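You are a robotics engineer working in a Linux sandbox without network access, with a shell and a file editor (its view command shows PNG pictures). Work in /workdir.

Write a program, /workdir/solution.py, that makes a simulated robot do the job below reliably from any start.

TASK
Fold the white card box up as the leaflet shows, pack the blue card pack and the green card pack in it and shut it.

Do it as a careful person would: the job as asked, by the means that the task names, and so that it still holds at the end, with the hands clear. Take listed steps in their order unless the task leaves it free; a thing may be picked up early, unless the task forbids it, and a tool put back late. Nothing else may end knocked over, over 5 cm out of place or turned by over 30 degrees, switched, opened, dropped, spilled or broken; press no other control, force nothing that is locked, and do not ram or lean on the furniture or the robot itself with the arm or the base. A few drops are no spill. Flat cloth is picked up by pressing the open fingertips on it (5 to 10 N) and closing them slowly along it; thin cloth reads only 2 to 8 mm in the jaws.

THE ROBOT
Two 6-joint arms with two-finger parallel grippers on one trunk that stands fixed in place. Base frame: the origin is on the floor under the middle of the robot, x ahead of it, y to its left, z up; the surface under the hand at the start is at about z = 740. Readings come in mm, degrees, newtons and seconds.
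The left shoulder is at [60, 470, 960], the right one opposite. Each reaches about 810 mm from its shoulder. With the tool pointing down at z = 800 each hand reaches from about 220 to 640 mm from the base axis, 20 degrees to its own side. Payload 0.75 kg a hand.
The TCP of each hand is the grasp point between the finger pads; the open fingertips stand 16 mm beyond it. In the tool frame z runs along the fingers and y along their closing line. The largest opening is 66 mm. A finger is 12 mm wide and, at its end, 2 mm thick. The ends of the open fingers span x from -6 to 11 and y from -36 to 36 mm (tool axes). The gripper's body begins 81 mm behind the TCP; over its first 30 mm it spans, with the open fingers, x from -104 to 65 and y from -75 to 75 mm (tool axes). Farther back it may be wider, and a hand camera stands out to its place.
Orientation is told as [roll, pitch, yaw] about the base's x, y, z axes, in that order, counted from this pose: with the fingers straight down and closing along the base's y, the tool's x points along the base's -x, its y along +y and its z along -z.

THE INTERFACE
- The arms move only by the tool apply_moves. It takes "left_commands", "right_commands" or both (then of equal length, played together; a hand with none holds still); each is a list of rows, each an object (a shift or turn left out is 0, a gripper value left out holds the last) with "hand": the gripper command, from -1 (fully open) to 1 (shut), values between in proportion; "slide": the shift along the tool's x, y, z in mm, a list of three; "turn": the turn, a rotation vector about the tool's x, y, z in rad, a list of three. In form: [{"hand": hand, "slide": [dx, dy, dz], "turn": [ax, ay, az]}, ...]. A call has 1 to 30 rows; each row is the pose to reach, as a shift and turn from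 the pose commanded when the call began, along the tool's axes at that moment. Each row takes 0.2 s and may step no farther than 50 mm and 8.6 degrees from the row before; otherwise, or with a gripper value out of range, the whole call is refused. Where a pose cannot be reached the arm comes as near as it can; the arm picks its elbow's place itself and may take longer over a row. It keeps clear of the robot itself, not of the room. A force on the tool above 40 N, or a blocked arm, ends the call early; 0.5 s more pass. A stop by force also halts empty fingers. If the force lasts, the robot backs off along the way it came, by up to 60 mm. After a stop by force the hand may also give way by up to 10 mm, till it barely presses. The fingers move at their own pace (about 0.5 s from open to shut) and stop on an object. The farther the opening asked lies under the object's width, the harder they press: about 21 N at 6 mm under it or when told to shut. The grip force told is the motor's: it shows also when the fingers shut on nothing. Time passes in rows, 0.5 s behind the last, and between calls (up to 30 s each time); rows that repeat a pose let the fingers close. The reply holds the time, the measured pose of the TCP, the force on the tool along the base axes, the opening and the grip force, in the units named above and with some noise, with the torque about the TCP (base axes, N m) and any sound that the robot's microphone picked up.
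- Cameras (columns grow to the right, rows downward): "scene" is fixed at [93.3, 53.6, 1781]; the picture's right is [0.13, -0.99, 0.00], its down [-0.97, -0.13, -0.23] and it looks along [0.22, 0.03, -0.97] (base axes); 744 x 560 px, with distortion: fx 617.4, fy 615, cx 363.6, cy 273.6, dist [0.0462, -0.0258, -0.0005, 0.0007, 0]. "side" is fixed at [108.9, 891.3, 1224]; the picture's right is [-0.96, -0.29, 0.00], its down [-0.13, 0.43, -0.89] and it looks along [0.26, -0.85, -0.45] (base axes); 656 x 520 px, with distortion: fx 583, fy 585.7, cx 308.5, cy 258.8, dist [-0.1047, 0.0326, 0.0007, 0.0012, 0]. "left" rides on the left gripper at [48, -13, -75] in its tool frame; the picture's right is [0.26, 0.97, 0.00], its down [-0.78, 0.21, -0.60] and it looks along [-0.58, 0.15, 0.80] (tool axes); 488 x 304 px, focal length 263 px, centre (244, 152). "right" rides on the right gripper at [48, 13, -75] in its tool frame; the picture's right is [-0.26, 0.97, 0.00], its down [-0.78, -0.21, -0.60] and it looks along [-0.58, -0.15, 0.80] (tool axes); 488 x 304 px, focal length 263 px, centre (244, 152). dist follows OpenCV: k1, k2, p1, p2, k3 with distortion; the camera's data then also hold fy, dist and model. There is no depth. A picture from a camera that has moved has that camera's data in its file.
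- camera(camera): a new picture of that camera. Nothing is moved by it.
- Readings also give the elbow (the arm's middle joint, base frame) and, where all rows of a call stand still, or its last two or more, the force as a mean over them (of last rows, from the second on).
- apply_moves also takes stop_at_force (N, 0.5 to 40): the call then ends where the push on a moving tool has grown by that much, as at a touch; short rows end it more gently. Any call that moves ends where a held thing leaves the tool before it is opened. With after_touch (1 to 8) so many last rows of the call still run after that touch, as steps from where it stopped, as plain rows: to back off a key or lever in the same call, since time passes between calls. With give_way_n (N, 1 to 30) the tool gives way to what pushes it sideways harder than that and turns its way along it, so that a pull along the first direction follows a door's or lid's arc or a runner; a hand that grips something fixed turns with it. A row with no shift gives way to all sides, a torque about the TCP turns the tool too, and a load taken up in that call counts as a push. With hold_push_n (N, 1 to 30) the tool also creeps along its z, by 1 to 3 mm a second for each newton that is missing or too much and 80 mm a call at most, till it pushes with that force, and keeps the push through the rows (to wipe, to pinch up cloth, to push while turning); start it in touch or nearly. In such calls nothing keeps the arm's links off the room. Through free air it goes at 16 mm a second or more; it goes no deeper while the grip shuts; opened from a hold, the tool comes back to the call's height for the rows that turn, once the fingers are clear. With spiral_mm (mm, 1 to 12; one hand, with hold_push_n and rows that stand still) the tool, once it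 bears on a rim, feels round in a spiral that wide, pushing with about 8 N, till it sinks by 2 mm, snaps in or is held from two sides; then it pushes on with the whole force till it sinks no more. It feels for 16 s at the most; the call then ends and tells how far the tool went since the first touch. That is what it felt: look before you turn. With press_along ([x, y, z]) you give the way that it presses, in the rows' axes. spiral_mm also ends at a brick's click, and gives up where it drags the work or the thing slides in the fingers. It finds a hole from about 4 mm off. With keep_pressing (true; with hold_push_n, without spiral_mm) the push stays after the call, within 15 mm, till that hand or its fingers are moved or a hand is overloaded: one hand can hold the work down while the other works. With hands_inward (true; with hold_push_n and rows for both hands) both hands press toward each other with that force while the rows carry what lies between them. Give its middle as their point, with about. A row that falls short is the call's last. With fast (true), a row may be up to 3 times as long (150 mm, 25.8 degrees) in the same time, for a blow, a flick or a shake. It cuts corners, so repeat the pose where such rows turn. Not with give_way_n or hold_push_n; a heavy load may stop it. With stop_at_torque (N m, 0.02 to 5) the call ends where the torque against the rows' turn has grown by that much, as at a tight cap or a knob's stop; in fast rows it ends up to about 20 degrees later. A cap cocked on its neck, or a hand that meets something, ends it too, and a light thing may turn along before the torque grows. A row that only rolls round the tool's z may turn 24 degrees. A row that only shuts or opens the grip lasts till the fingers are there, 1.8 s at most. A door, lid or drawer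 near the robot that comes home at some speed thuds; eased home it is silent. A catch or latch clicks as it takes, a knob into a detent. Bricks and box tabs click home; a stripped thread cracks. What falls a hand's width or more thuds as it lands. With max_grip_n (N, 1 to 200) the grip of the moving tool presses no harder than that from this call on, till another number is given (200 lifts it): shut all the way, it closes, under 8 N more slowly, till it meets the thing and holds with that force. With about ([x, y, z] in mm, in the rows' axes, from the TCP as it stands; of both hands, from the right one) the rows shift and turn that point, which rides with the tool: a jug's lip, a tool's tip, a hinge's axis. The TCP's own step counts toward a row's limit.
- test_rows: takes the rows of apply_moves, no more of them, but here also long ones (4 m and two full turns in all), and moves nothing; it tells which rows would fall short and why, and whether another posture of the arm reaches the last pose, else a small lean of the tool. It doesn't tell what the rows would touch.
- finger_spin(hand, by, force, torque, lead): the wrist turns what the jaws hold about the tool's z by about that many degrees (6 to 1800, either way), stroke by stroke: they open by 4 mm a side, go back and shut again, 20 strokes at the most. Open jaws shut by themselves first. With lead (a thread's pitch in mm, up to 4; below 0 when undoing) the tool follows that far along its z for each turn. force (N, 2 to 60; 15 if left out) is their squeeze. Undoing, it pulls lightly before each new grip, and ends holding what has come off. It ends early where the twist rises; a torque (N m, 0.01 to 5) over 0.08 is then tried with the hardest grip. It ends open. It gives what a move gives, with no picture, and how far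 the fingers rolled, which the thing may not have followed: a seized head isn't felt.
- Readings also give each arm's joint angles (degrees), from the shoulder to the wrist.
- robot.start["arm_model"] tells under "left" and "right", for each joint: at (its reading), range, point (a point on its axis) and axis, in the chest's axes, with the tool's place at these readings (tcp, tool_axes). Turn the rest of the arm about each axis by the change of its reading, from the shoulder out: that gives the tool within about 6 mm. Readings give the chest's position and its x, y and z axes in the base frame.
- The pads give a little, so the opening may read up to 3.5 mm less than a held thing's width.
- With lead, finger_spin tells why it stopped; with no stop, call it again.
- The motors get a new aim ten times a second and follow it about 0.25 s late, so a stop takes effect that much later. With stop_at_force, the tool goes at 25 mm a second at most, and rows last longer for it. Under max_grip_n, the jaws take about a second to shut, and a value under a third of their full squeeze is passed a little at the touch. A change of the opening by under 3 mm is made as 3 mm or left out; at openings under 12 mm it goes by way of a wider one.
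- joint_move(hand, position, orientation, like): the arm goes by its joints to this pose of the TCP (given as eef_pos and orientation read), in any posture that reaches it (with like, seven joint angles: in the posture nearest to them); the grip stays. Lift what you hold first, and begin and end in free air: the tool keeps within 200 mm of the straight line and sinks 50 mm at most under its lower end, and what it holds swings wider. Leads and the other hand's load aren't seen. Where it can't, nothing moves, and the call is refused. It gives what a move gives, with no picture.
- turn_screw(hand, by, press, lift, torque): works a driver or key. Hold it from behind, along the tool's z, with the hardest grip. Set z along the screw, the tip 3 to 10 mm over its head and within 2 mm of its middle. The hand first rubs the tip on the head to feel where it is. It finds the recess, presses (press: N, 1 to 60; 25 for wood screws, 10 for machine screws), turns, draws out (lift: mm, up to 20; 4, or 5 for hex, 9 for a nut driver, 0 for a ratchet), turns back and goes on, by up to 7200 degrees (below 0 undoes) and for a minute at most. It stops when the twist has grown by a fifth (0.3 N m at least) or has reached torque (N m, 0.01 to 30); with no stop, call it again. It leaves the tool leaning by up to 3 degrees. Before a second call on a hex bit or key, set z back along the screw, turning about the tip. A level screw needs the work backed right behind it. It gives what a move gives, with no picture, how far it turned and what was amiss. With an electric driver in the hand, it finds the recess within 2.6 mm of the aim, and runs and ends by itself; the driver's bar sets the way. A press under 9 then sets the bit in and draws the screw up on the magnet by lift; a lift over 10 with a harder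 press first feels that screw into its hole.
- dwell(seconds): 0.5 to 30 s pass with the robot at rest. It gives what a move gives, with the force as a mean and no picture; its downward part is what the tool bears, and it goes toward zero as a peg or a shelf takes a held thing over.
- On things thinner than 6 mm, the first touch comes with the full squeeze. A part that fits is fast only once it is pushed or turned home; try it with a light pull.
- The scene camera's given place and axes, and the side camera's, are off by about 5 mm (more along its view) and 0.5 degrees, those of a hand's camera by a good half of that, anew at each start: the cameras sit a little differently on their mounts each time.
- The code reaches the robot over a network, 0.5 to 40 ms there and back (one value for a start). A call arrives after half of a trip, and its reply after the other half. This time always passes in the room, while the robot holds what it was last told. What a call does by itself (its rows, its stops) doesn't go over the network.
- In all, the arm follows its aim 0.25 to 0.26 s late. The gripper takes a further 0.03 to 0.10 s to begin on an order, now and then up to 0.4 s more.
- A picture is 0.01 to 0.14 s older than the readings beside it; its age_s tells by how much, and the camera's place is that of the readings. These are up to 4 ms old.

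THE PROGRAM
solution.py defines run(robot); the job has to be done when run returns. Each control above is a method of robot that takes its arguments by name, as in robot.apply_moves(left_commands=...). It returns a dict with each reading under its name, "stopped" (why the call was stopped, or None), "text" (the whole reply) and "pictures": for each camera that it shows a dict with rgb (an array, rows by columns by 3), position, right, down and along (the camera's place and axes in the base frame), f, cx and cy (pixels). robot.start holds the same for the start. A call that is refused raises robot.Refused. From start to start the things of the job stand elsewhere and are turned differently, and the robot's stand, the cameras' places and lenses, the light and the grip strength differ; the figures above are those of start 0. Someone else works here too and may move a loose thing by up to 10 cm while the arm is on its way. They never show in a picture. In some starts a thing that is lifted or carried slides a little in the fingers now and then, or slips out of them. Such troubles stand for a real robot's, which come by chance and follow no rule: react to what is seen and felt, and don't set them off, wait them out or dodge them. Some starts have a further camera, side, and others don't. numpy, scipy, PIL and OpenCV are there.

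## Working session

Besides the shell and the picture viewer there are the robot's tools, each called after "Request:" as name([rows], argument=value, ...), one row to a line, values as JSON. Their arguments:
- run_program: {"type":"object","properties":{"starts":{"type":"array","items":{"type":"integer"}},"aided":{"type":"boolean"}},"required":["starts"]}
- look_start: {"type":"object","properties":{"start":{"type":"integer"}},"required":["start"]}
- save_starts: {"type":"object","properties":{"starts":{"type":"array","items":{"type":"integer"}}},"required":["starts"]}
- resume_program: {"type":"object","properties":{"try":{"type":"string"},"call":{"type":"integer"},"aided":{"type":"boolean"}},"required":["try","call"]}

Start 0 reads:
t: 0.0
left_eef_pos: [361.8, 208.1, 1023.8]
left_orientation: [0.6, 0.7, -0.1]
left_contact_force: [1.2, 0.6, 0.0]
left_moment: [0.0, 0.0, 0.0]
left_width: 66.1
left_gripper_force: 0.1
left_joint angles: [41.0, 8.6, 0.0, 86.0, 0.0, 86.3, 40.8]
left_elbow: [139.0, 401.9, 1248.1]
right_eef_pos: [331.5, -118.0, 999.7]
right_orientation: [-0.8, 0.6, 0.3]
right_contact_force: [0.1, -0.5, -0.2]
right_moment: [0.01, 0.02, -0.01]
right_width: 66.1
right_gripper_force: 0.1
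right_joint angles: [52.3, 18.0, 0.0, 77.3, 0.1, 85.7, 52.0]
right_elbow: [151.0, -351.9, 1227.0]
chest position: [-0.0, -0.1, 960.0]
chest axes: [[1.0, 0.0, 0.0], [0.0, 1.0, 0.0], [0.0, 0.0, 1.0]]
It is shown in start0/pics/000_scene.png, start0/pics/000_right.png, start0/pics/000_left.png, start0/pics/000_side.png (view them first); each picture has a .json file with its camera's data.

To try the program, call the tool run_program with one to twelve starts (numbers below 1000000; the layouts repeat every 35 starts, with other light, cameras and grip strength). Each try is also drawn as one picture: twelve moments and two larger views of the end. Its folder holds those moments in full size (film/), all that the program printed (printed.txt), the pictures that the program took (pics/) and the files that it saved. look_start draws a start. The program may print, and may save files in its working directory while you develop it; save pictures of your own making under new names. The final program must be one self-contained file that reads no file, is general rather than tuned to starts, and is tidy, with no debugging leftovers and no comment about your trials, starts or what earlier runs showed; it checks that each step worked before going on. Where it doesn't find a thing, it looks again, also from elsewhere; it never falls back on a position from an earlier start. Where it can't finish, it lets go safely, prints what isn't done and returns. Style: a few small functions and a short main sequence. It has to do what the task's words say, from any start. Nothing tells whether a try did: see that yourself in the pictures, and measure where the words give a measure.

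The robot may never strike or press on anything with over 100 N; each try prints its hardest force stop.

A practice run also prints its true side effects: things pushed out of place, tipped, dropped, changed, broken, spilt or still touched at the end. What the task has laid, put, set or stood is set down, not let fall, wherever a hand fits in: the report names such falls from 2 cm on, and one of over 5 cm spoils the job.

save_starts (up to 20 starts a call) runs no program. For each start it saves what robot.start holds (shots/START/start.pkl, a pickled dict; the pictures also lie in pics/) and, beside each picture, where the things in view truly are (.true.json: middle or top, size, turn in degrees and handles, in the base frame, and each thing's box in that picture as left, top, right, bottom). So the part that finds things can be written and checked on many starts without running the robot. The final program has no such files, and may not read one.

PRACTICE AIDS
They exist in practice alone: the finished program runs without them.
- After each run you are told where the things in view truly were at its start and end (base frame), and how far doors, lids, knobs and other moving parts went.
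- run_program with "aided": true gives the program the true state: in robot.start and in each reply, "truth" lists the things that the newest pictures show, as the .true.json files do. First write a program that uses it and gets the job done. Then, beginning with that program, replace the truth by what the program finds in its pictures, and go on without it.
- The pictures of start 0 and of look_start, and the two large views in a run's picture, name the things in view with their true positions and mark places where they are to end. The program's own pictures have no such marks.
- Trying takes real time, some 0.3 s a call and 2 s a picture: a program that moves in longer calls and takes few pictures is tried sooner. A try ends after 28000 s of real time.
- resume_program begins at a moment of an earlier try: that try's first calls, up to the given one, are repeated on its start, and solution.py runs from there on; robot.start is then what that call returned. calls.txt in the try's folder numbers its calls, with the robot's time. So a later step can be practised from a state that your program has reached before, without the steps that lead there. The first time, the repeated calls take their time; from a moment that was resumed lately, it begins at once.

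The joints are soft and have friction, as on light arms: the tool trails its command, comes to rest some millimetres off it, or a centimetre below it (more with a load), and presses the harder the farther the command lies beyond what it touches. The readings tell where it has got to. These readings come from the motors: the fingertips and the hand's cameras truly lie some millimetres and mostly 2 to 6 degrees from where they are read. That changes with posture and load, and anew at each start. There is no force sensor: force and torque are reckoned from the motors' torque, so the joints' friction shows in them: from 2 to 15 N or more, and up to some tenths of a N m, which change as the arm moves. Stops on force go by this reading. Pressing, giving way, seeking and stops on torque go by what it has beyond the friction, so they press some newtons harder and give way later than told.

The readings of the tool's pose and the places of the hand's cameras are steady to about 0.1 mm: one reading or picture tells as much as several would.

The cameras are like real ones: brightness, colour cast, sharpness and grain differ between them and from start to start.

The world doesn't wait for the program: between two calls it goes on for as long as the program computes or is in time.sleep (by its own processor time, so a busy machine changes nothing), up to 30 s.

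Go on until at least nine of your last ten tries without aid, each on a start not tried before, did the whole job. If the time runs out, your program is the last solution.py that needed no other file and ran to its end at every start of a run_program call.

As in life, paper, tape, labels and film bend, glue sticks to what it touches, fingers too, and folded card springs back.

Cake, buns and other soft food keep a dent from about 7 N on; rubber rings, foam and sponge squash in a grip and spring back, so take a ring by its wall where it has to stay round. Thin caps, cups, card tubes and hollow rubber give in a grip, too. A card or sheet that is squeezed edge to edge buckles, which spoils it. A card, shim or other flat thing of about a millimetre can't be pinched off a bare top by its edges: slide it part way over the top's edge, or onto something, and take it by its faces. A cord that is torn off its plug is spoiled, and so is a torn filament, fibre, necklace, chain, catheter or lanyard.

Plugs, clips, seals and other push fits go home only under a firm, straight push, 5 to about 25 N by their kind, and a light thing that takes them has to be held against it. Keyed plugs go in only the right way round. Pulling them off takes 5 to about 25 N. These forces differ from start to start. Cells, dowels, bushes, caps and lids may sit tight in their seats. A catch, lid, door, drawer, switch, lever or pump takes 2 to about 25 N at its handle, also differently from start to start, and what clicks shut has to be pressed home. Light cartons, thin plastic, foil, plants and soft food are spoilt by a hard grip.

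```bash
cd /workdir; ls -laR . | head -50; for f in start0/pics/*.json; do echo $f; cat $f; echo; done; nproc; free -g
```

```text
.:
total 16
drwxr-xr-x  4 agent agent 4096 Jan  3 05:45 .
drwxr-xr-x 22 root  root  4096 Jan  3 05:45 ..
drwxr-xr-x  2 agent agent 4096 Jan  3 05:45 pics
drwxr-xr-x  3 agent agent 4096 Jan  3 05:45 start0

./pics:
total 8
drwxr-xr-x 2 agent agent 4096 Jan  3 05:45 .
drwxr-xr-x 4 agent agent 4096 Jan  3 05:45 ..

./start0:
total 12
drwxr-xr-x 3 agent agent 4096 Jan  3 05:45 .
drwxr-xr-x 4 agent agent 4096 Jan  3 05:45 ..
drwxr-xr-x 2 agent agent 4096 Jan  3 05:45 pics

./start0/pics:
total 1584
drwxr-xr-x 2 agent agent   4096 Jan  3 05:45 .
drwxr-xr-x 3 agent agent   4096 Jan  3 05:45 ..
-rw-r--r-- 1 agent agent    196 Jan  1  1970 000_left.json
-rw-r--r-- 1 agent agent 240621 Jan  1  1970 000_left.png
-rw-r--r-- 1 agent agent    197 Jan  1  1970 000_right.json
-rw-r--r-- 1 agent agent 212574 Jan  1  1970 000_right.png
-rw-r--r-- 1 agent agent    272 Jan  1  1970 000_scene.json
-rw-r--r-- 1 agent agent 615114 Jan  1  1970 000_scene.png
-rw-r--r-- 1 agent agent    275 Jan  1  1970 000_side.json
-rw-r--r-- 1 agent agent 521684 Jan  1  1970 000_side.png
start0/pics/000_left.json
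{"position": [315.9, 194.3, 1099.4], "right": [-0.2546, 0.9669, 0.0138], "down": [0.7836, 0.1979, 0.5888], "along": [0.5667, 0.1607, -0.8081], "f": 262.6, "cx": 244.0, "cy": 152.0, "age_s": 0.047}
start0/pics/000_right.json
{"position": [284.2, -105.2, 1075.1], "right": [0.2505, 0.968, -0.0159], "down": [0.7841, -0.1932, 0.5897], "along": [0.5678, -0.1603, -0.8075], "f": 262.6, "cx": 244.0, "cy": 152.0, "age_s": 0.05}
start0/pics/000_scene.json
{"position": [93.3, 53.6, 1781.0], "right": [0.1285, -0.9917, 0.0], "down": [-0.966, -0.1252, -0.2263], "along": [0.2244, 0.0291, -0.9741], "f": 617.4, "cx": 363.6, "cy": 273.6, "fy": 615.0, "dist": [0.0462, -0.0258, -0.0005, 0.0007, 0], "model": "radial", "age_s": 0.032}
start0/pics/000_side.json
{"position": [108.9, 891.3, 1224.0], "right": [-0.9562, -0.2928, 0.0], "down": [-0.1315, 0.4294, -0.8935], "along": [0.2616, -0.8543, -0.4491], "f": 583.0, "cx": 308.5, "cy": 258.8, "fy": 585.7, "dist": [-0.1047, 0.0326, 0.0007, 0.0012, 0], "model": "radial", "age_s": 0.043}
2
               total        used        free      shared  buff/cache   available
Mem:               3           0           3           0           0           3
Swap:              0           0           0
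```

View /workdir/start0/pics/000_scene.png

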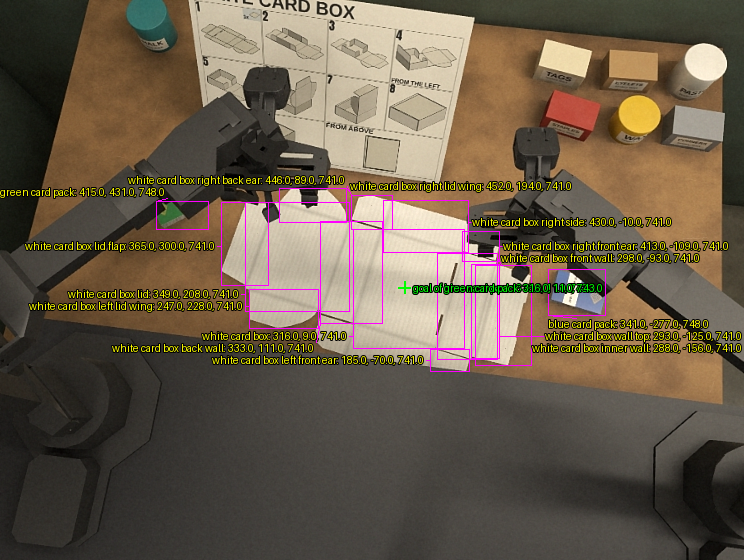

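View /workdir/start0/pics/000_side.png

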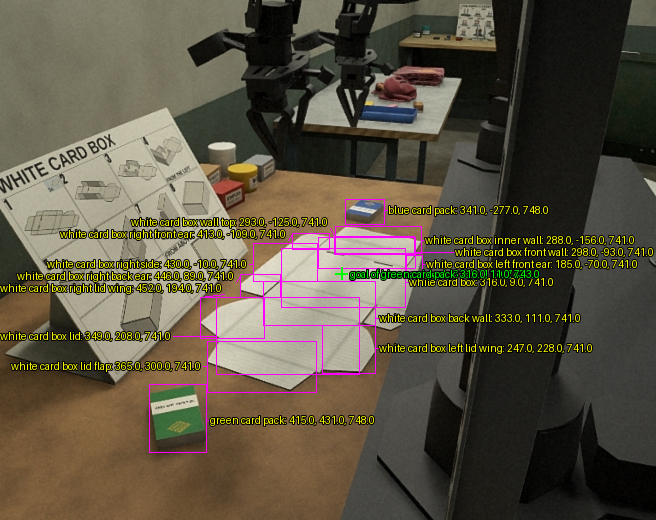

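View /workdir/start0/pics/000_left.png

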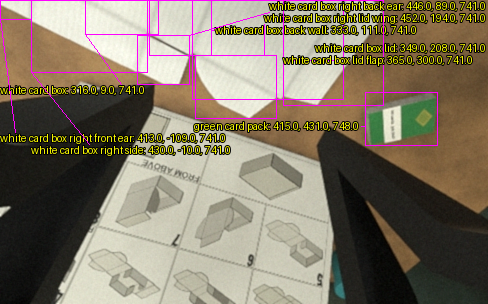

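View /workdir/start0/pics/000_right.png

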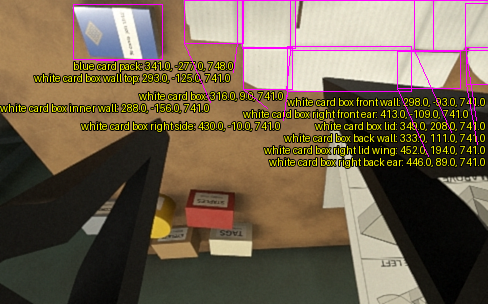

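Request:
save_starts(starts=[0,1,2,3,4,5,6,7,8,9,10,11,12,13,14,15,16,17,18,19])

```text
shots/0: start.pkl, pics/000_scene.true.json, pics/000_right.true.json, pics/000_left.true.json, pics/000_side.true.json
shots/1: start.pkl, pics/000_scene.true.json, pics/000_right.true.json, pics/000_left.true.json, pics/000_side.true.json
shots/2: start.pkl, pics/000_scene.true.json, pics/000_right.true.json, pics/000_left.true.json, pics/000_side.true.json
shots/3: start.pkl, pics/000_scene.true.json, pics/000_right.true.json, pics/000_left.true.json, pics/000_side.true.json
shots/4: start.pkl, pics/000_scene.true.json, pics/000_right.true.json, pics/000_left.true.json, pics/000_side.true.json
shots/5: start.pkl, pics/000_scene.true.json, pics/000_right.true.json, pics/000_left.true.json, pics/000_side.true.json
shots/6: start.pkl, pics/000_scene.true.json, pics/000_right.true.json, pics/000_left.true.json, pics/000_side.true.json
shots/7: start.pkl, pics/000_scene.true.json, pics/000_right.true.json, pics/000_left.true.json, pics/000_side.true.json
shots/8: start.pkl, pics/000_scene.true.json, pics/000_right.true.json, pics/000_left.true.json, pics/000_side.true.json
shots/9: start.pkl, pics/000_scene.true.json, pics/000_right.true.json, pics/000_left.true.json, pics/000_side.true.json
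shots/10: start.pkl, pics/000_scene.true.json, pics/000_right.true.json, pics/000_left.true.json, pics/000_side.true.json
shots/11: start.pkl, pics/000_scene.true.json, pics/000_right.true.json, pics/000_left.true.json, pics/000_side.true.json
shots/12: start.pkl, pics/000_scene.true.json, pics/000_right.true.json, pics/000_left.true.json, pics/000_side.true.json
shots/13: start.pkl, pics/000_scene.true.json, pics/000_right.true.json, pics/000_left.true.json, pics/000_side.true.json
shots/14: start.pkl, pics/000_scene.true.json, pics/000_right.true.json, pics/000_left.true.json, pics/000_side.true.json
shots/15: start.pkl, pics/000_scene.true.json, pics/000_right.true.json, pics/000_left.true.json, pics/000_side.true.json
shots/16: start.pkl, pics/000_scene.true.json, pics/000_right.true.json, pics/000_left.true.json, pics/000_side.true.json
shots/17: start.pkl, pics/000_scene.true.json, pics/000_right.true.json, pics/000_left.true.json, pics/000_side.true.json
shots/18: start.pkl, pics/000_scene.true.json, pics/000_right.true.json, pics/000_left.true.json, pics/000_side.true.json
shots/19: start.pkl, pics/000_scene.true.json, pics/000_right.true.json, pics/000_left.true.json, pics/000_side.true.json
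```

```bash
cd /workdir; ls -R shots | head -40; cat shots/0/pics/*scene.true.json; python3 -c "import sys; print(sys.version)"; pip list 2>/dev/null
```

```text
shots:
0
1
10
11
12
13
14
15
16
17
18
19
2
3
4
5
6
7
8
9

shots/0:
pics
start.pkl

shots/0/pics:
000_left.json
000_left.png
000_left.true.json
000_right.json
000_right.png
000_right.true.json
000_scene.json
000_scene.png
000_scene.true.json
000_side.json
000_side.png
000_side.true.json

{"time_s": 0.0, "things": [{"name": "white card box", "centre": [316.0, 9.0, 741.0], "size": [173.0, 148.0, 3.0], "yaw": -10.0, "tilt": 0, "foot_top_z": [740.0, 743.0], "box": [353, 229, 464, 348]}, {"name": "blue card pack", "centre": [341.0, -277.0, 748.0], "size": [85.0, 55.0, 17.0], "yaw": 79.0, "tilt": 0, "foot_top_z": [740.0, 757.0], "box": [548, 269, 605, 315]}, {"name": "white card box inside", "top": [316.0, 11.0, 743.0], "size": [146.0, 111.0], "yaw": -10.0}, {"name": "green card pack", "centre": [415.0, 431.0, 748.0], "size": [85.0, 55.0, 17.0], "yaw": -54.0, "tilt": 0, "foot_top_z": [740.0, 757.0], "box": [156, 201, 208, 229]}, {"name": "white card box wall top", "centre": [293.0, -125.0, 741.0], "moves": "turns", "axis": [-0.99, 0.17, 0.0], "pivot": [294.0, -121.0, 741.0], "now": -0.0, "shut_open": [90.0, 0.0], "box": [471, 264, 499, 358]}, {"name": "white card box front wall", "centre": [298.0, -93.0, 741.0], "moves": "turns", "axis": [-0.99, 0.17, 0.0], "pivot": [303.0, -64.0, 741.0], "now": -0.0, "shut_open": [90.0, 0.0], "box": [437, 253, 497, 359]}, {"name": "white card box inner wall", "centre": [288.0, -156.0, 741.0], "handles": [[284.0, -176.0, 741.0]], "moves": "turns", "axis": [-0.99, 0.17, 0.0], "pivot": [292.0, -128.0, 741.0], "now": -0.0, "shut_open": [90.0, 0.0], "box": [475, 265, 531, 365]}, {"name":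 "white card box right front ear", "centre": [413.0, -109.0, 741.0], "handles": [[405.0, -130.0, 741.0]], "moves": "turns", "axis": [-0.99, 0.17, 0.0], "pivot": [418.0, -80.0, 741.0], "now": -0.0, "shut_open": [90.0, 0.0], "box": [462, 231, 499, 261]}, {"name": "white card box lid", "centre": [349.0, 208.0, 741.0], "moves": "turns", "axis": [0.99, -0.17, 0.0], "pivot": [338.0, 139.0, 741.0], "now": -0.0, "shut_open": [90.0, 0.0], "box": [245, 202, 349, 311]}, {"name": "white card box right side", "centre": [430.0, -10.0, 741.0], "moves": "turns", "axis": [-0.17, -0.99, 0.0], "pivot": [401.0, -5.0, 741.0], "now": -0.0, "shut_open": [90.0, 0.0], "box": [383, 200, 468, 252]}, {"name": "white card box back wall", "centre": [333.0, 111.0, 741.0], "moves": "turns", "axis": [0.99, -0.17, 0.0], "pivot": [328.0, 82.0, 741.0], "now": -0.0, "shut_open": [90.0, 0.0], "box": [320, 221, 382, 323]}, {"name": "white card box left front ear", "centre": [185.0, -70.0, 741.0], "handles": [[192.0, -94.0, 741.0]], "moves": "turns", "axis": [-0.99, 0.17, 0.0], "pivot": [189.0, -41.0, 741.0], "now": -0.0, "shut_open": [90.0, 0.0], "box": [430, 349, 469, 371]}, {"name": "white card box right lid wing", "centre": [452.0, 194.0, 741.0], "handles": [[474.0, 204.0, 741.0]], "moves": "turns", "axis": [-0.17, -0.99, 0.0], "pivot": [430.0, 194.0, 741.0], "now": 0.0, "shut_open": [90.0, 0.0], "box": [279, 188, 346, 222]}, {"name": "white card box lid flap", "centre": [365.0, 300.0, 741.0], "handles": [[368.0, 317.0, 741.0]], "moves": "turns", "axis": [0.99, -0.17, 0.0], "pivot": [361.0, 276.0, 741.0], "now": 0.0, "shut_open": [90.0, 0.0], "box": [221, 202, 268, 285]}, {"name": "white card box left lid wing", "centre": [247.0, 228.0, 741.0], "handles": [[230.0, 246.0, 741.0]], "moves": "turns", "axis":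 [0.17, 0.99, 0.0], "pivot": [268.0, 221.0, 741.0], "now": 0.0, "shut_open": [90.0, 0.0], "box": [249, 289, 318, 328]}, {"name": "white card box right back ear", "centre": [446.0, 89.0, 741.0], "handles": [[446.0, 112.0, 741.0]], "moves": "turns", "axis": [0.99, -0.17, 0.0], "pivot": [442.0, 59.0, 741.0], "now": 0.0, "shut_open": [90.0, 0.0], "box": [351, 195, 392, 229]}]}3.13.15 (main, Aug  5 2026, 12:25:43) [GCC 15.3.0]
```

Request:
save_starts(starts=[20,21,22,23,24,25,26,27,28,29,30,31,32,33,34])

```text
shots/20: start.pkl, pics/000_scene.true.json, pics/000_right.true.json, pics/000_left.true.json, pics/000_side.true.json
shots/21: start.pkl, pics/000_scene.true.json, pics/000_right.true.json, pics/000_left.true.json, pics/000_side.true.json
shots/22: start.pkl, pics/000_scene.true.json, pics/000_right.true.json, pics/000_left.true.json, pics/000_side.true.json
shots/23: start.pkl, pics/000_scene.true.json, pics/000_right.true.json, pics/000_left.true.json, pics/000_side.true.json
shots/24: start.pkl, pics/000_scene.true.json, pics/000_right.true.json, pics/000_left.true.json, pics/000_side.true.json
shots/25: start.pkl, pics/000_scene.true.json, pics/000_right.true.json, pics/000_left.true.json, pics/000_side.true.json
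shots/26: start.pkl, pics/000_scene.true.json, pics/000_right.true.json, pics/000_left.true.json, pics/000_side.true.json
shots/27: start.pkl, pics/000_scene.true.json, pics/000_right.true.json, pics/000_left.true.json, pics/000_side.true.json
shots/28: start.pkl, pics/000_scene.true.json, pics/000_right.true.json, pics/000_left.true.json, pics/000_side.true.json
shots/29: start.pkl, pics/000_scene.true.json, pics/000_right.true.json, pics/000_left.true.json, pics/000_side.true.json
shots/30: start.pkl, pics/000_scene.true.json, pics/000_right.true.json, pics/000_left.true.json, pics/000_side.true.json
shots/31: start.pkl, pics/000_scene.true.json, pics/000_right.true.json, pics/000_left.true.json, pics/000_side.true.json
shots/32: start.pkl, pics/000_scene.true.json, pics/000_right.true.json, pics/000_left.true.json, pics/000_side.true.json
shots/33: start.pkl, pics/000_scene.true.json, pics/000_right.true.json, pics/000_left.true.json, pics/000_side.true.json
shots/34: start.pkl, pics/000_scene.true.json, pics/000_right.true.json, pics/000_left.true.json, pics/000_side.true.json
```

```bash
cd /workdir; mkdir -p dev tmp; cat > dev/mont.py <<'E'
import sys, cv2, numpy as np
def mont(files, out, cols=3, scale=1.0, crop=None):
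    ims=[]
    for f in files:
        im=cv2.imread(f)
        if im is None: continue
        if crop: im=im[crop[1]:crop[3],crop[0]:crop[2]]
        im=cv2.resize(im,None,fx=scale,fy=scale,interpolation=cv2.INTER_AREA if scale<1 else cv2.INTER_CUBIC)
        cv2.putText(im,'/'.join(f.split('/')[-3:]).replace('/pics',''),(3,14),0,0.45,(0,255,255),1)
        ims.append(im)
    h=max(i.shape[0] for i in ims); w=max(i.shape[1] for i in ims)
    rows=(len(ims)+cols-1)//cols
    M=np.zeros((rows*h,cols*w,3),np.uint8)
    for k,i in enumerate(ims):
        M[(k//cols)*h:(k//cols)*h+i.shape[0],(k%cols)*w:(k%cols)*w+i.shape[1]]=i
    cv2.imwrite(out,M)
if __name__=='__main__':
    mont(sys.argv[4:],sys.argv[1],int(sys.argv[2]),float(sys.argv[3]))
E
python3 dev/mont.py tmp/m.png 4 0.65 $(for i in $(seq 0 11); do echo shots/$i/pics/000_scene.png; done)
python3 - <<'E'
import json,glob,pickle
for s in range(35):
    th={}
    for f in glob.glob(f'shots/{s}/pics/*.true.json'):
        for t in json.load(open(f))['things']: th[t['name']]=t
    st=pickle.load(open(f'shots/{s}/start.pkl','rb'))
    b=th['white card box']
    print(s,b['centre'],b['size'],b['yaw'],th['white card box inside']['size'],'lid',th['white card box lid']['centre'][:2],[ (th[k]['centre'],th[k]['size'],th[k]['yaw']) for k in th if 'pack' in k], list(st['pictures'].keys())[-1])
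print(st.keys())
print(st['arm_model'])
print(st['text'])
E
```

```text
0 [316.0, 9.0, 741.0] [173.0, 148.0, 3.0] -10.0 [146.0, 111.0] lid [349.0, 208.0] [([341.0, -277.0, 748.0], [85.0, 55.0, 17.0], 79.0), ([415.0, 431.0, 748.0], [85.0, 55.0, 17.0], -54.0)] side
1 [292.0, 60.0, 741.0] [173.0, 148.0, 3.0] -18.0 [146.0, 111.0] lid [353.0, 252.0] [([403.0, -284.0, 748.0], [85.0, 55.0, 17.0], 70.0), ([479.0, 382.0, 748.0], [85.0, 55.0, 17.0], 104.0)] side
2 [323.0, 218.0, 741.0] [173.0, 148.0, 3.0] 28.0 [146.0, 111.0] lid [228.0, 396.0] [([406.0, -138.0, 748.0], [85.0, 55.0, 17.0], 37.0), ([423.0, 516.0, 748.0], [85.0, 55.0, 17.0], 63.0)] side
3 [330.0, 62.0, 741.0] [173.0, 148.0, 3.0] -21.0 [146.0, 111.0] lid [403.0, 250.0] [([366.0, -269.0, 748.0], [85.0, 55.0, 17.0], -15.0), ([300.0, 396.0, 748.0], [85.0, 55.0, 17.0], -115.0)] sideTraceback (most recent call last):
  File "<stdin>", line 8, in <module>
KeyError: 'white card box lid'
```

View /workdir/tmp/m.png

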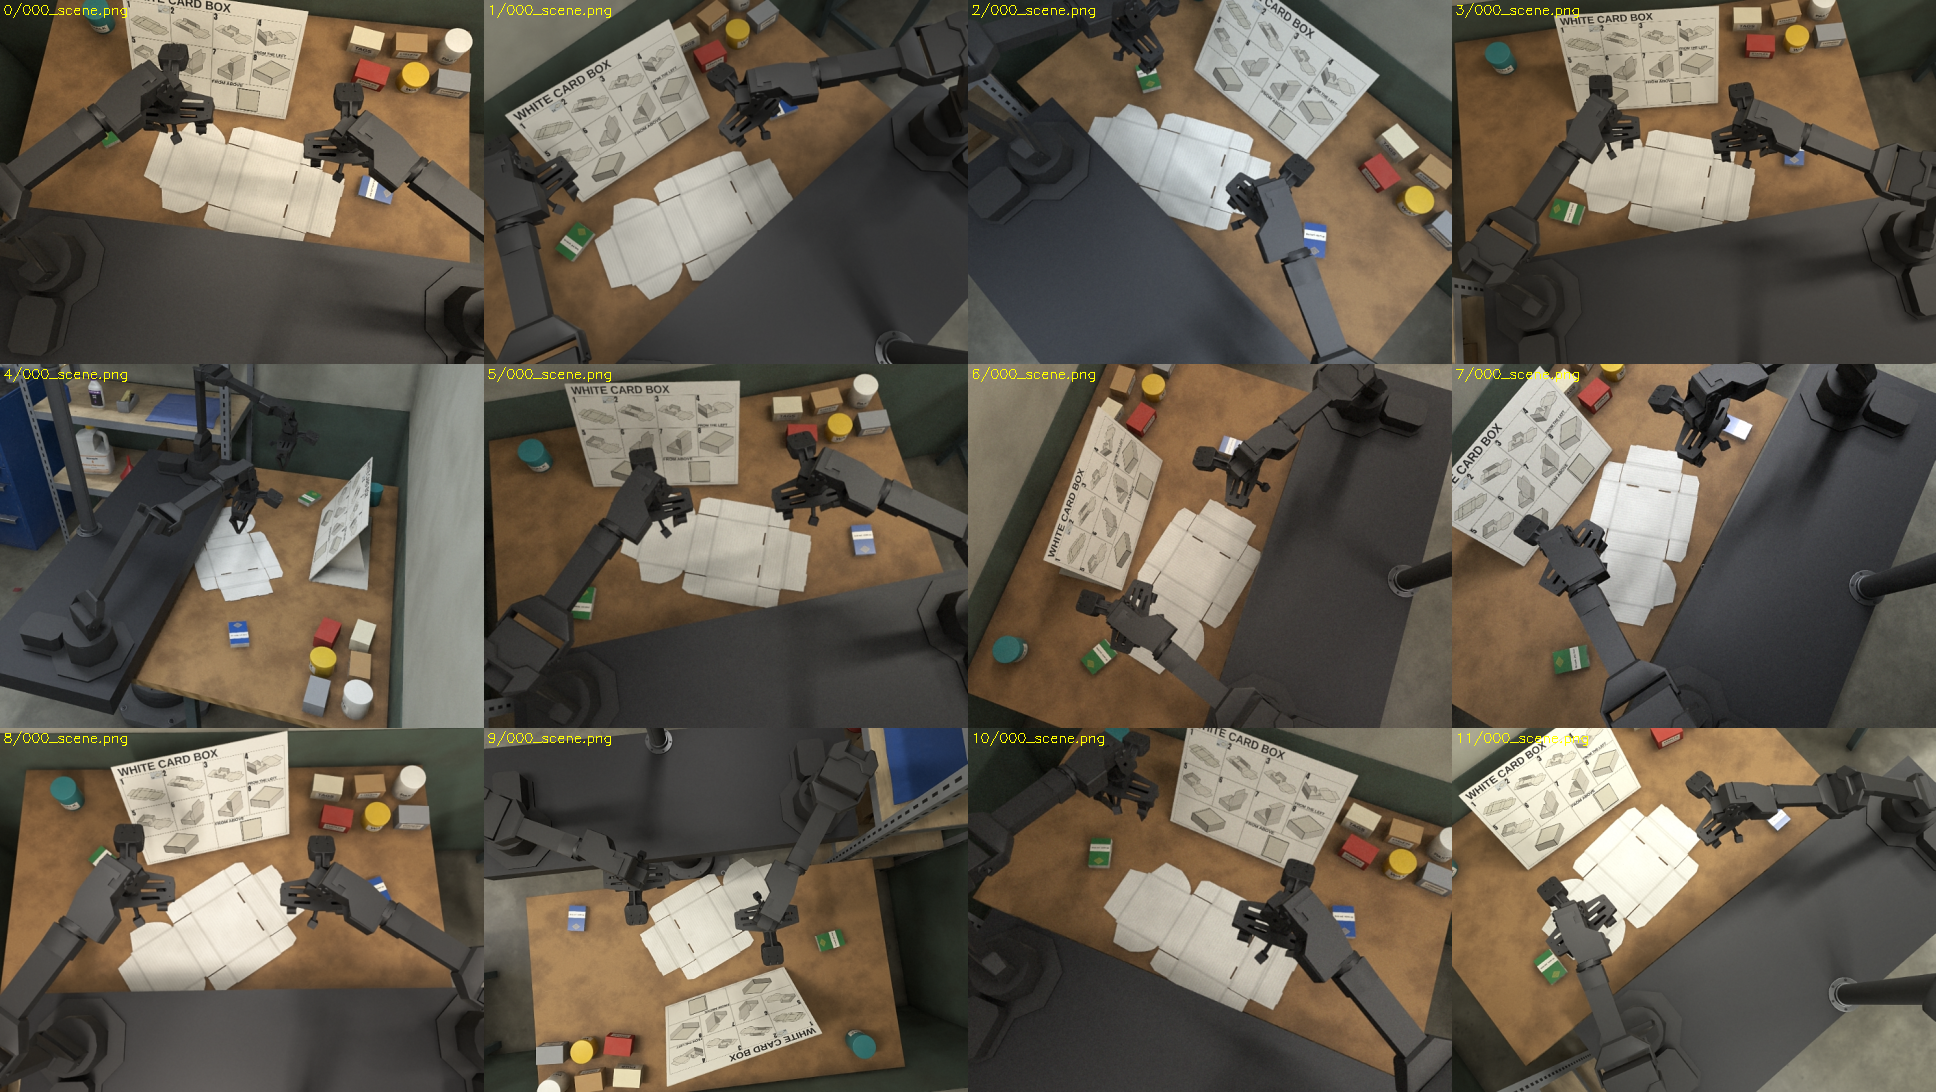

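```bash
cd /workdir; python3 - <<'E'
import json,glob,pickle
for s in range(35):
    th={}
    for f in glob.glob(f'shots/{s}/pics/*.true.json'):
        for t in json.load(open(f))['things']: th[t['name']]=t
    st=pickle.load(open(f'shots/{s}/start.pkl','rb'))
    b=th['white card box']
    P=st['pictures']
    print(s,b['centre'],b['size'][:2],b['yaw'],[ (k[:1],th[k]['centre'],th[k]['yaw']) for k in sorted(th) if 'pack' in k], [(k,[round(x) for x in P[k]['position']],P[k]['rgb'].shape[:2],round(P[k]['f'])) for k in P if k in('scene','side')])
print(st.keys())
print(st['arm_model'])
print(st['text'])
print({k:v for k,v in P['left'].items() if k!='rgb'})
E
python3 dev/mont.py tmp/m.png 4 0.65 $(for i in $(seq 12 23); do echo shots/$i/pics/000_scene.png; done)
python3 dev/mont.py tmp/m2.png 4 0.65 $(for i in $(seq 24 34); do echo shots/$i/pics/000_scene.png; done)
```

```text
0 [316.0, 9.0, 741.0] [173.0, 148.0] -10.0 [('b', [341.0, -277.0, 748.0], 79.0), ('g', [415.0, 431.0, 748.0], -54.0)] [('scene', [93, 54, 1781], (560, 744), 617), ('side', [109, 891, 1224], (520, 656), 583)]
1 [292.0, 60.0, 741.0] [173.0, 148.0] -18.0 [('b', [403.0, -284.0, 748.0], 70.0), ('g', [479.0, 382.0, 748.0], 104.0)] [('scene', [100, 224, 1763], (560, 744), 606), ('side', [246, 922, 1061], (520, 656), 653)]
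2 [323.0, 218.0, 741.0] [173.0, 148.0] 28.0 [('b', [406.0, -138.0, 748.0], 37.0), ('g', [423.0, 516.0, 748.0], 63.0)] [('scene', [120, -25, 1754], (560, 744), 586), ('side', [614, 949, 1255], (520, 656), 574)]
3 [330.0, 62.0, 741.0] [173.0, 148.0] -21.0 [('b', [366.0, -269.0, 748.0], -15.0), ('g', [300.0, 396.0, 748.0], -115.0)] [('scene', [-48, 120, 2106], (560, 744), 762), ('side', [150, 909, 1182], (520, 656), 596)]
4 [298.0, 87.0, 741.0] [173.0, 148.0] 30.0 [('b', [405.0, -247.0, 748.0], -69.0), ('g', [494.0, 532.0, 748.0], -120.0)] [('scene', [663, -1185, 1892], (560, 744), 762), ('side', [109, 1018, 1186], (520, 656), 641)]
5 [358.0, 17.0, 741.0] [173.0, 148.0] -22.0 [('b', [317.0, -328.0, 748.0], -8.0), ('g', [297.0, 454.0, 748.0], 164.0)] [('scene', [71, 115, 1847], (560, 744), 625), ('side', [674, 964, 1054], (520, 656), 654)]
6 [336.0, 133.0, 741.0] [173.0, 148.0] -12.0 [('b', [360.0, -253.0, 748.0], 1.0), ('g', [512.0, 471.0, 748.0], -119.0)] [('scene', [239, 372, 2140], (560, 744), 741), ('side', [-163, -928, 1402], (520, 656), 654)]
7 [408.0, 55.0, 741.0] [173.0, 148.0] 17.0 [('b', [289.0, -299.0, 748.0], -179.0), ('g', [373.0, 500.0, 748.0], -140.0)] [('scene', [133, 325, 1807], (560, 744), 605), ('side', [213, -805, 1077], (520, 656), 632)]
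8 [358.0, 118.0, 741.0] [173.0, 148.0] 33.0 [('b', [438.0, -293.0, 748.0], 20.0), ('g', [542.0, 470.0, 748.0], 50.0)] [('scene', [155, 105, 1827], (560, 744), 611), ('side', [57, -1070, 1385], (520, 656), 654)]
9 [407.0, 64.0, 741.0] [173.0, 148.0] 24.0 [('b', [333.0, -348.0, 748.0], 171.0), ('g', [505.0, 493.0, 748.0], 100.0)] [('scene', [435, 118, 1912], (560, 744), 527), ('side', [215, -1233, 1232], (520, 656), 654)]
10 [325.0, 65.0, 741.0] [173.0, 148.0] -7.0 [('b', [506.0, -212.0, 748.0], 19.0), ('g', [441.0, 472.0, 748.0], 21.0)] [('scene', [68, 7, 1779], (560, 744), 623), ('side', [634, -716, 1095], (520, 656), 598)]
11 [443.0, 197.0, 741.0] [173.0, 148.0] 7.0 [('b', [301.0, -221.0, 748.0], -178.0), ('g', [363.0, 566.0, 748.0], 0.0)] [('scene', [37, 340, 2158], (560, 744), 762), ('side', [165, -704, 1208], (520, 656), 589)]
12 [338.0, 7.0, 741.0] [173.0, 148.0] 16.0 [('b', [333.0, -359.0, 748.0], -56.0), ('g', [340.0, 435.0, 748.0], -60.0)] [('scene', [71, 173, 1844], (560, 744), 579), ('side', [280, -935, 1081], (520, 656), 654)]
13 [324.0, 11.0, 741.0] [173.0, 148.0] 24.0 [('b', [380.0, -256.0, 748.0], -120.0), ('g', [404.0, 546.0, 748.0], 104.0)] [('scene', [128, 168, 1822], (560, 744), 568), ('side', [700, -638, 1275], (520, 656), 538)]
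14 [373.0, 50.0, 741.0] [173.0, 148.0] 4.0 [('b', [443.0, -226.0, 748.0], -169.0), ('g', [346.0, 436.0, 748.0], 82.0)] [('scene', [118, -81, 1757], (560, 744), 588), ('side', [19, -1022, 1308], (520, 656), 654)]
15 [282.0, 93.0, 741.0] [173.0, 148.0] -25.0 [('b', [356.0, -289.0, 748.0], -82.0), ('g', [402.0, 470.0, 748.0], 3.0)] [('scene', [-25, 277, 1747], (560, 744), 686), ('side', [603, 864, 1241], (520, 656), 571)]
16 [353.0, 144.0, 741.0] [173.0, 148.0] -11.0 [('b', [463.0, -276.0, 748.0], 121.0), ('g', [304.0, 498.0, 748.0], 41.0)] [('scene', [56, 127, 1835], (560, 744), 719), ('side', [615, -771, 1110], (520, 656), 581)]
17 [370.0, 29.0, 741.0] [173.0, 148.0] -24.0 [('b', [483.0, -287.0, 748.0], -96.0), ('g', [373.0, 426.0, 748.0], 54.0)] [('scene', [297, 40, 1816], (560, 744), 581), ('side', [101, -766, 1128], (520, 656), 654)]
18 [282.0, 109.0, 741.0] [173.0, 148.0] -26.0 [('b', [354.0, -200.0, 748.0], 105.0), ('g', [481.0, 505.0, 748.0], -67.0)] [('scene', [393, 117, 1810], (560, 744), 557), ('side', [126, -1038, 1245], (520, 656), 654)]
19 [332.0, 73.0, 741.0] [173.0, 148.0] 32.0 [('b', [307.0, -254.0, 748.0], -117.0), ('g', [472.0, 370.0, 748.0], -110.0)] [('scene', [108, 303, 1735], (560, 744), 669), ('side', [115, 845, 1253], (520, 656), 644)]
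20 [296.0, 84.0, 741.0] [173.0, 148.0] -30.0 [('b', [486.0, -157.0, 748.0], -69.0), ('g', [349.0, 510.0, 748.0], -92.0)] [('scene', [113, 213, 1809], (560, 744), 734), ('side', [467, -669, 1234], (520, 656), 558)]
21 [411.0, 89.0, 741.0] [173.0, 148.0] 34.0 [('b', [450.0, -309.0, 748.0], -136.0), ('g', [500.0, 509.0, 748.0], 2.0)] [('scene', [30, 146, 1770], (560, 744), 570), ('side', [209, 967, 1169], (520, 656), 602)]
22 [389.0, -7.0, 741.0] [173.0, 148.0] -10.0 [('b', [336.0, -261.0, 748.0], 146.0), ('g', [461.0, 477.0, 748.0], 54.0)] [('scene', [50, 195, 1813], (560, 744), 552), ('side', [205, -820, 1079], (520, 656), 654)]
23 [374.0, 110.0, 741.0] [173.0, 148.0] -11.0 [('b', [364.0, -218.0, 748.0], -146.0), ('g', [335.0, 471.0, 748.0], 149.0)] [('scene', [-69, 139, 2095], (560, 744), 762), ('side', [117, 961, 1160], (520, 656), 597)]
24 [323.0, 54.0, 741.0] [173.0, 148.0] 23.0 [('b', [477.0, -337.0, 748.0], -135.0), ('g', [457.0, 415.0, 748.0], 82.0)] [('scene', [78, 39, 1843], (560, 744), 658), ('side', [611, 876, 1243], (520, 656), 572)]
25 [424.0, 20.0, 741.0] [173.0, 148.0] -7.0 [('b', [359.0, -289.0, 748.0], 161.0), ('g', [515.0, 509.0, 748.0], 31.0)] [('scene', [18, 249, 2133], (560, 744), 762), ('side', [-150, -563, 1270], (520, 656), 654)]
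26 [298.0, -1.0, 741.0] [173.0, 148.0] 28.0 [('b', [500.0, -257.0, 748.0], 64.0), ('g', [431.0, 521.0, 748.0], -130.0)] [('scene', [697, -513, 1526], (560, 744), 510), ('side', [-54, 355, 2163], (520, 656), 654)]
27 [386.0, 5.0, 741.0] [173.0, 148.0] 27.0 [('b', [431.0, -319.0, 748.0], 172.0), ('g', [298.0, 470.0, 748.0], 76.0)] [('scene', [51, 156, 2224], (560, 744), 762), ('side', [120, -1203, 1238], (520, 656), 654)]
28 [335.0, 94.0, 741.0] [173.0, 148.0] -27.0 [('b', [290.0, -232.0, 748.0], -81.0), ('g', [303.0, 487.0, 748.0], -45.0)] [('scene', [60, 36, 1793], (560, 744), 591), ('side', [157, 994, 1182], (520, 656), 584)]
29 [421.0, 105.0, 741.0] [173.0, 148.0] 4.0 [('b', [430.0, -198.0, 748.0], 147.0), ('g', [326.0, 471.0, 748.0], 99.0)] [('scene', [59, 50, 1740], (560, 744), 611), ('side', [291, 992, 1106], (520, 656), 602)]
30 [399.0, 61.0, 741.0] [173.0, 148.0] -9.0 [('b', [515.0, -297.0, 748.0], -113.0), ('g', [406.0, 477.0, 748.0], 170.0)] [('scene', [148, 25, 1827], (560, 744), 564), ('side', [179, -765, 1272], (520, 656), 606)]
31 [386.0, 207.0, 741.0] [173.0, 148.0] -28.0 [('b', [504.0, -190.0, 748.0], -83.0), ('g', [313.0, 468.0, 748.0], -105.0)] [('scene', [-63, 18, 2093], (560, 744), 762), ('side', [233, -713, 1168], (520, 656), 648)]
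32 [345.0, 41.0, 741.0] [173.0, 148.0] 2.0 [('b', [427.0, -232.0, 748.0], -13.0), ('g', [368.0, 496.0, 748.0], 152.0)] [('scene', [241, 173, 2163], (560, 744), 762), ('side', [143, -1007, 1388], (520, 656), 654)]
33 [396.0, 67.0, 741.0] [173.0, 148.0] 10.0 [('b', [338.0, -229.0, 748.0], -69.0), ('g', [316.0, 559.0, 748.0], -130.0)] [('scene', [-101, 390, 2138], (560, 744), 762), ('side', [412, -765, 1231], (520, 656), 554)]
34 [400.0, 32.0, 741.0] [173.0, 148.0] 18.0 [('b', [364.0, -252.0, 748.0], 95.0), ('g', [347.0, 419.0, 748.0], -106.0)] [('scene', [479, 40, 1794], (560, 744), 557), ('side', [150, -747, 1136], (520, 656), 654)]
dict_keys(['stopped', 'text', 't', 'left_eef_pos', 'left_orientation', 'left_contact_force', 'left_moment', 'left_width', 'left_gripper_force', 'left_joint angles', 'left_elbow', 'right_eef_pos', 'right_orientation', 'right_contact_force', 'right_moment', 'right_width', 'right_gripper_force', 'right_joint angles', 'right_elbow', 'chest position', 'chest axes', 'pictures', 'arm_model'])
{'left': {'at': [49.88, 4.58, 0.0, 81.53, -0.01, 94.78, 49.69], 'range': [[-175.0, 175.0], [-104.0, 70.0], [0.0, 0.0], [2.0, 178.0], [-175.0, 175.0], [-105.0, 126.0], [-175.0, 175.0]], 'point': [[60.0, 470.0, -48.1], [60.0, 470.0, 0.0], [60.0, 470.0, 0.0], [113.7, 406.3, 294.3], [242.3, 253.7, 307.9], [306.5, 177.4, 314.7], [305.5, 178.7, 209.9]], 'axis': [[0.0, 0.0, -1.0], [0.7647, 0.6444, 0.0], [0.0, 0.0, 0.0], [0.7647, 0.6444, 0.0], [-0.6429, 0.7629, -0.0679], [0.7647, 0.6444, 0.0003], [0.0097, -0.012, 0.9999]], 'slides': [False, False, False, False, False, False, False], 'tcp': [304.7, 179.8, 114.9], 'tool_axes': [[-1.0, 0.0024, 0.009], [0.0025, 0.9999, 0.0119], [-0.0089, 0.012, -0.9999]]}, 'right': {'at': [52.07, 16.28, 0.0, 75.8, -0.06, 88.86, 51.84], 'range':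 [[-175.0, 175.0], [-104.0, 70.0], [0.0, 0.0], [2.0, 178.0], [-175.0, 175.0], [-105.0, 126.0], [-175.0, 175.0]], 'point': [[60.0, -470.0, -48.0], [60.0, -470.0, 0.0], [60.0, -470.0, 0.0], [146.8, -358.6, 271.3], [269.7, -200.9, 264.0], [331.1, -122.1, 260.4], [330.2, -123.5, 155.6]], 'axis': [[0.0, 0.0, 1.0], [-0.7888, 0.6147, 0.0], [0.0, 0.0, 0.0], [-0.7888, 0.6147, 0.0], [0.6143, 0.7882, -0.0364], [-0.7888, 0.6147, -0.0011], [-0.0092, -0.0136, -0.9999]], 'slides': [False, False, False, False, False, False, False], 'tcp': [329.4, -124.8, 60.7], 'tool_axes': [[-1.0, -0.0032, 0.0084], [-0.0033, 0.9999, -0.0136], [-0.0084, -0.0136, -0.9999]]}}
t: 0.0
left_eef_pos: [304.7, 179.8, 1075.0]
left_orientation: [0.7, 0.5, -0.1]
left_contact_force: [0.5, 0.1, 0.4]
left_moment: [-0.04, 0.02, 0.01]
left_width: 66.0
left_gripper_force: 0.0
left_joint angles: [49.9, 4.6, 0.0, 81.5, 0.0, 94.8, 49.7]
left_elbow: [113.9, 406.0, 1254.0]
right_eef_pos: [329.4, -124.7, 1020.8]
right_orientation: [-0.8, 0.5, 0.2]
right_contact_force: [0.6, -0.2, -0.3]
right_moment: [0.02, 0.0, -0.02]
right_width: 66.0
right_gripper_force: 0.1
right_joint angles: [52.1, 16.3, 0.0, 75.8, -0.1, 88.9, 51.8]
right_elbow: [146.7, -359.0, 1230.9]
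chest position: [0.0, 0.0, 959.8]
chest axes: [[1.0, 0.0, 0.0], [0.0, 1.0, 0.0], [0.0, 0.0, 1.0]]
{'position': array([ 258.3,  166.2, 1150.6]), 'right': array([-0.2534,  0.9672,  0.0153]), 'down': array([0.7819, 0.1954, 0.5918]), 'along': array([ 0.5695,  0.1619, -0.8059]), 'f': 262.6, 'cx': 244.0, 'cy': 152.0, 'age_s': 0.019}
```

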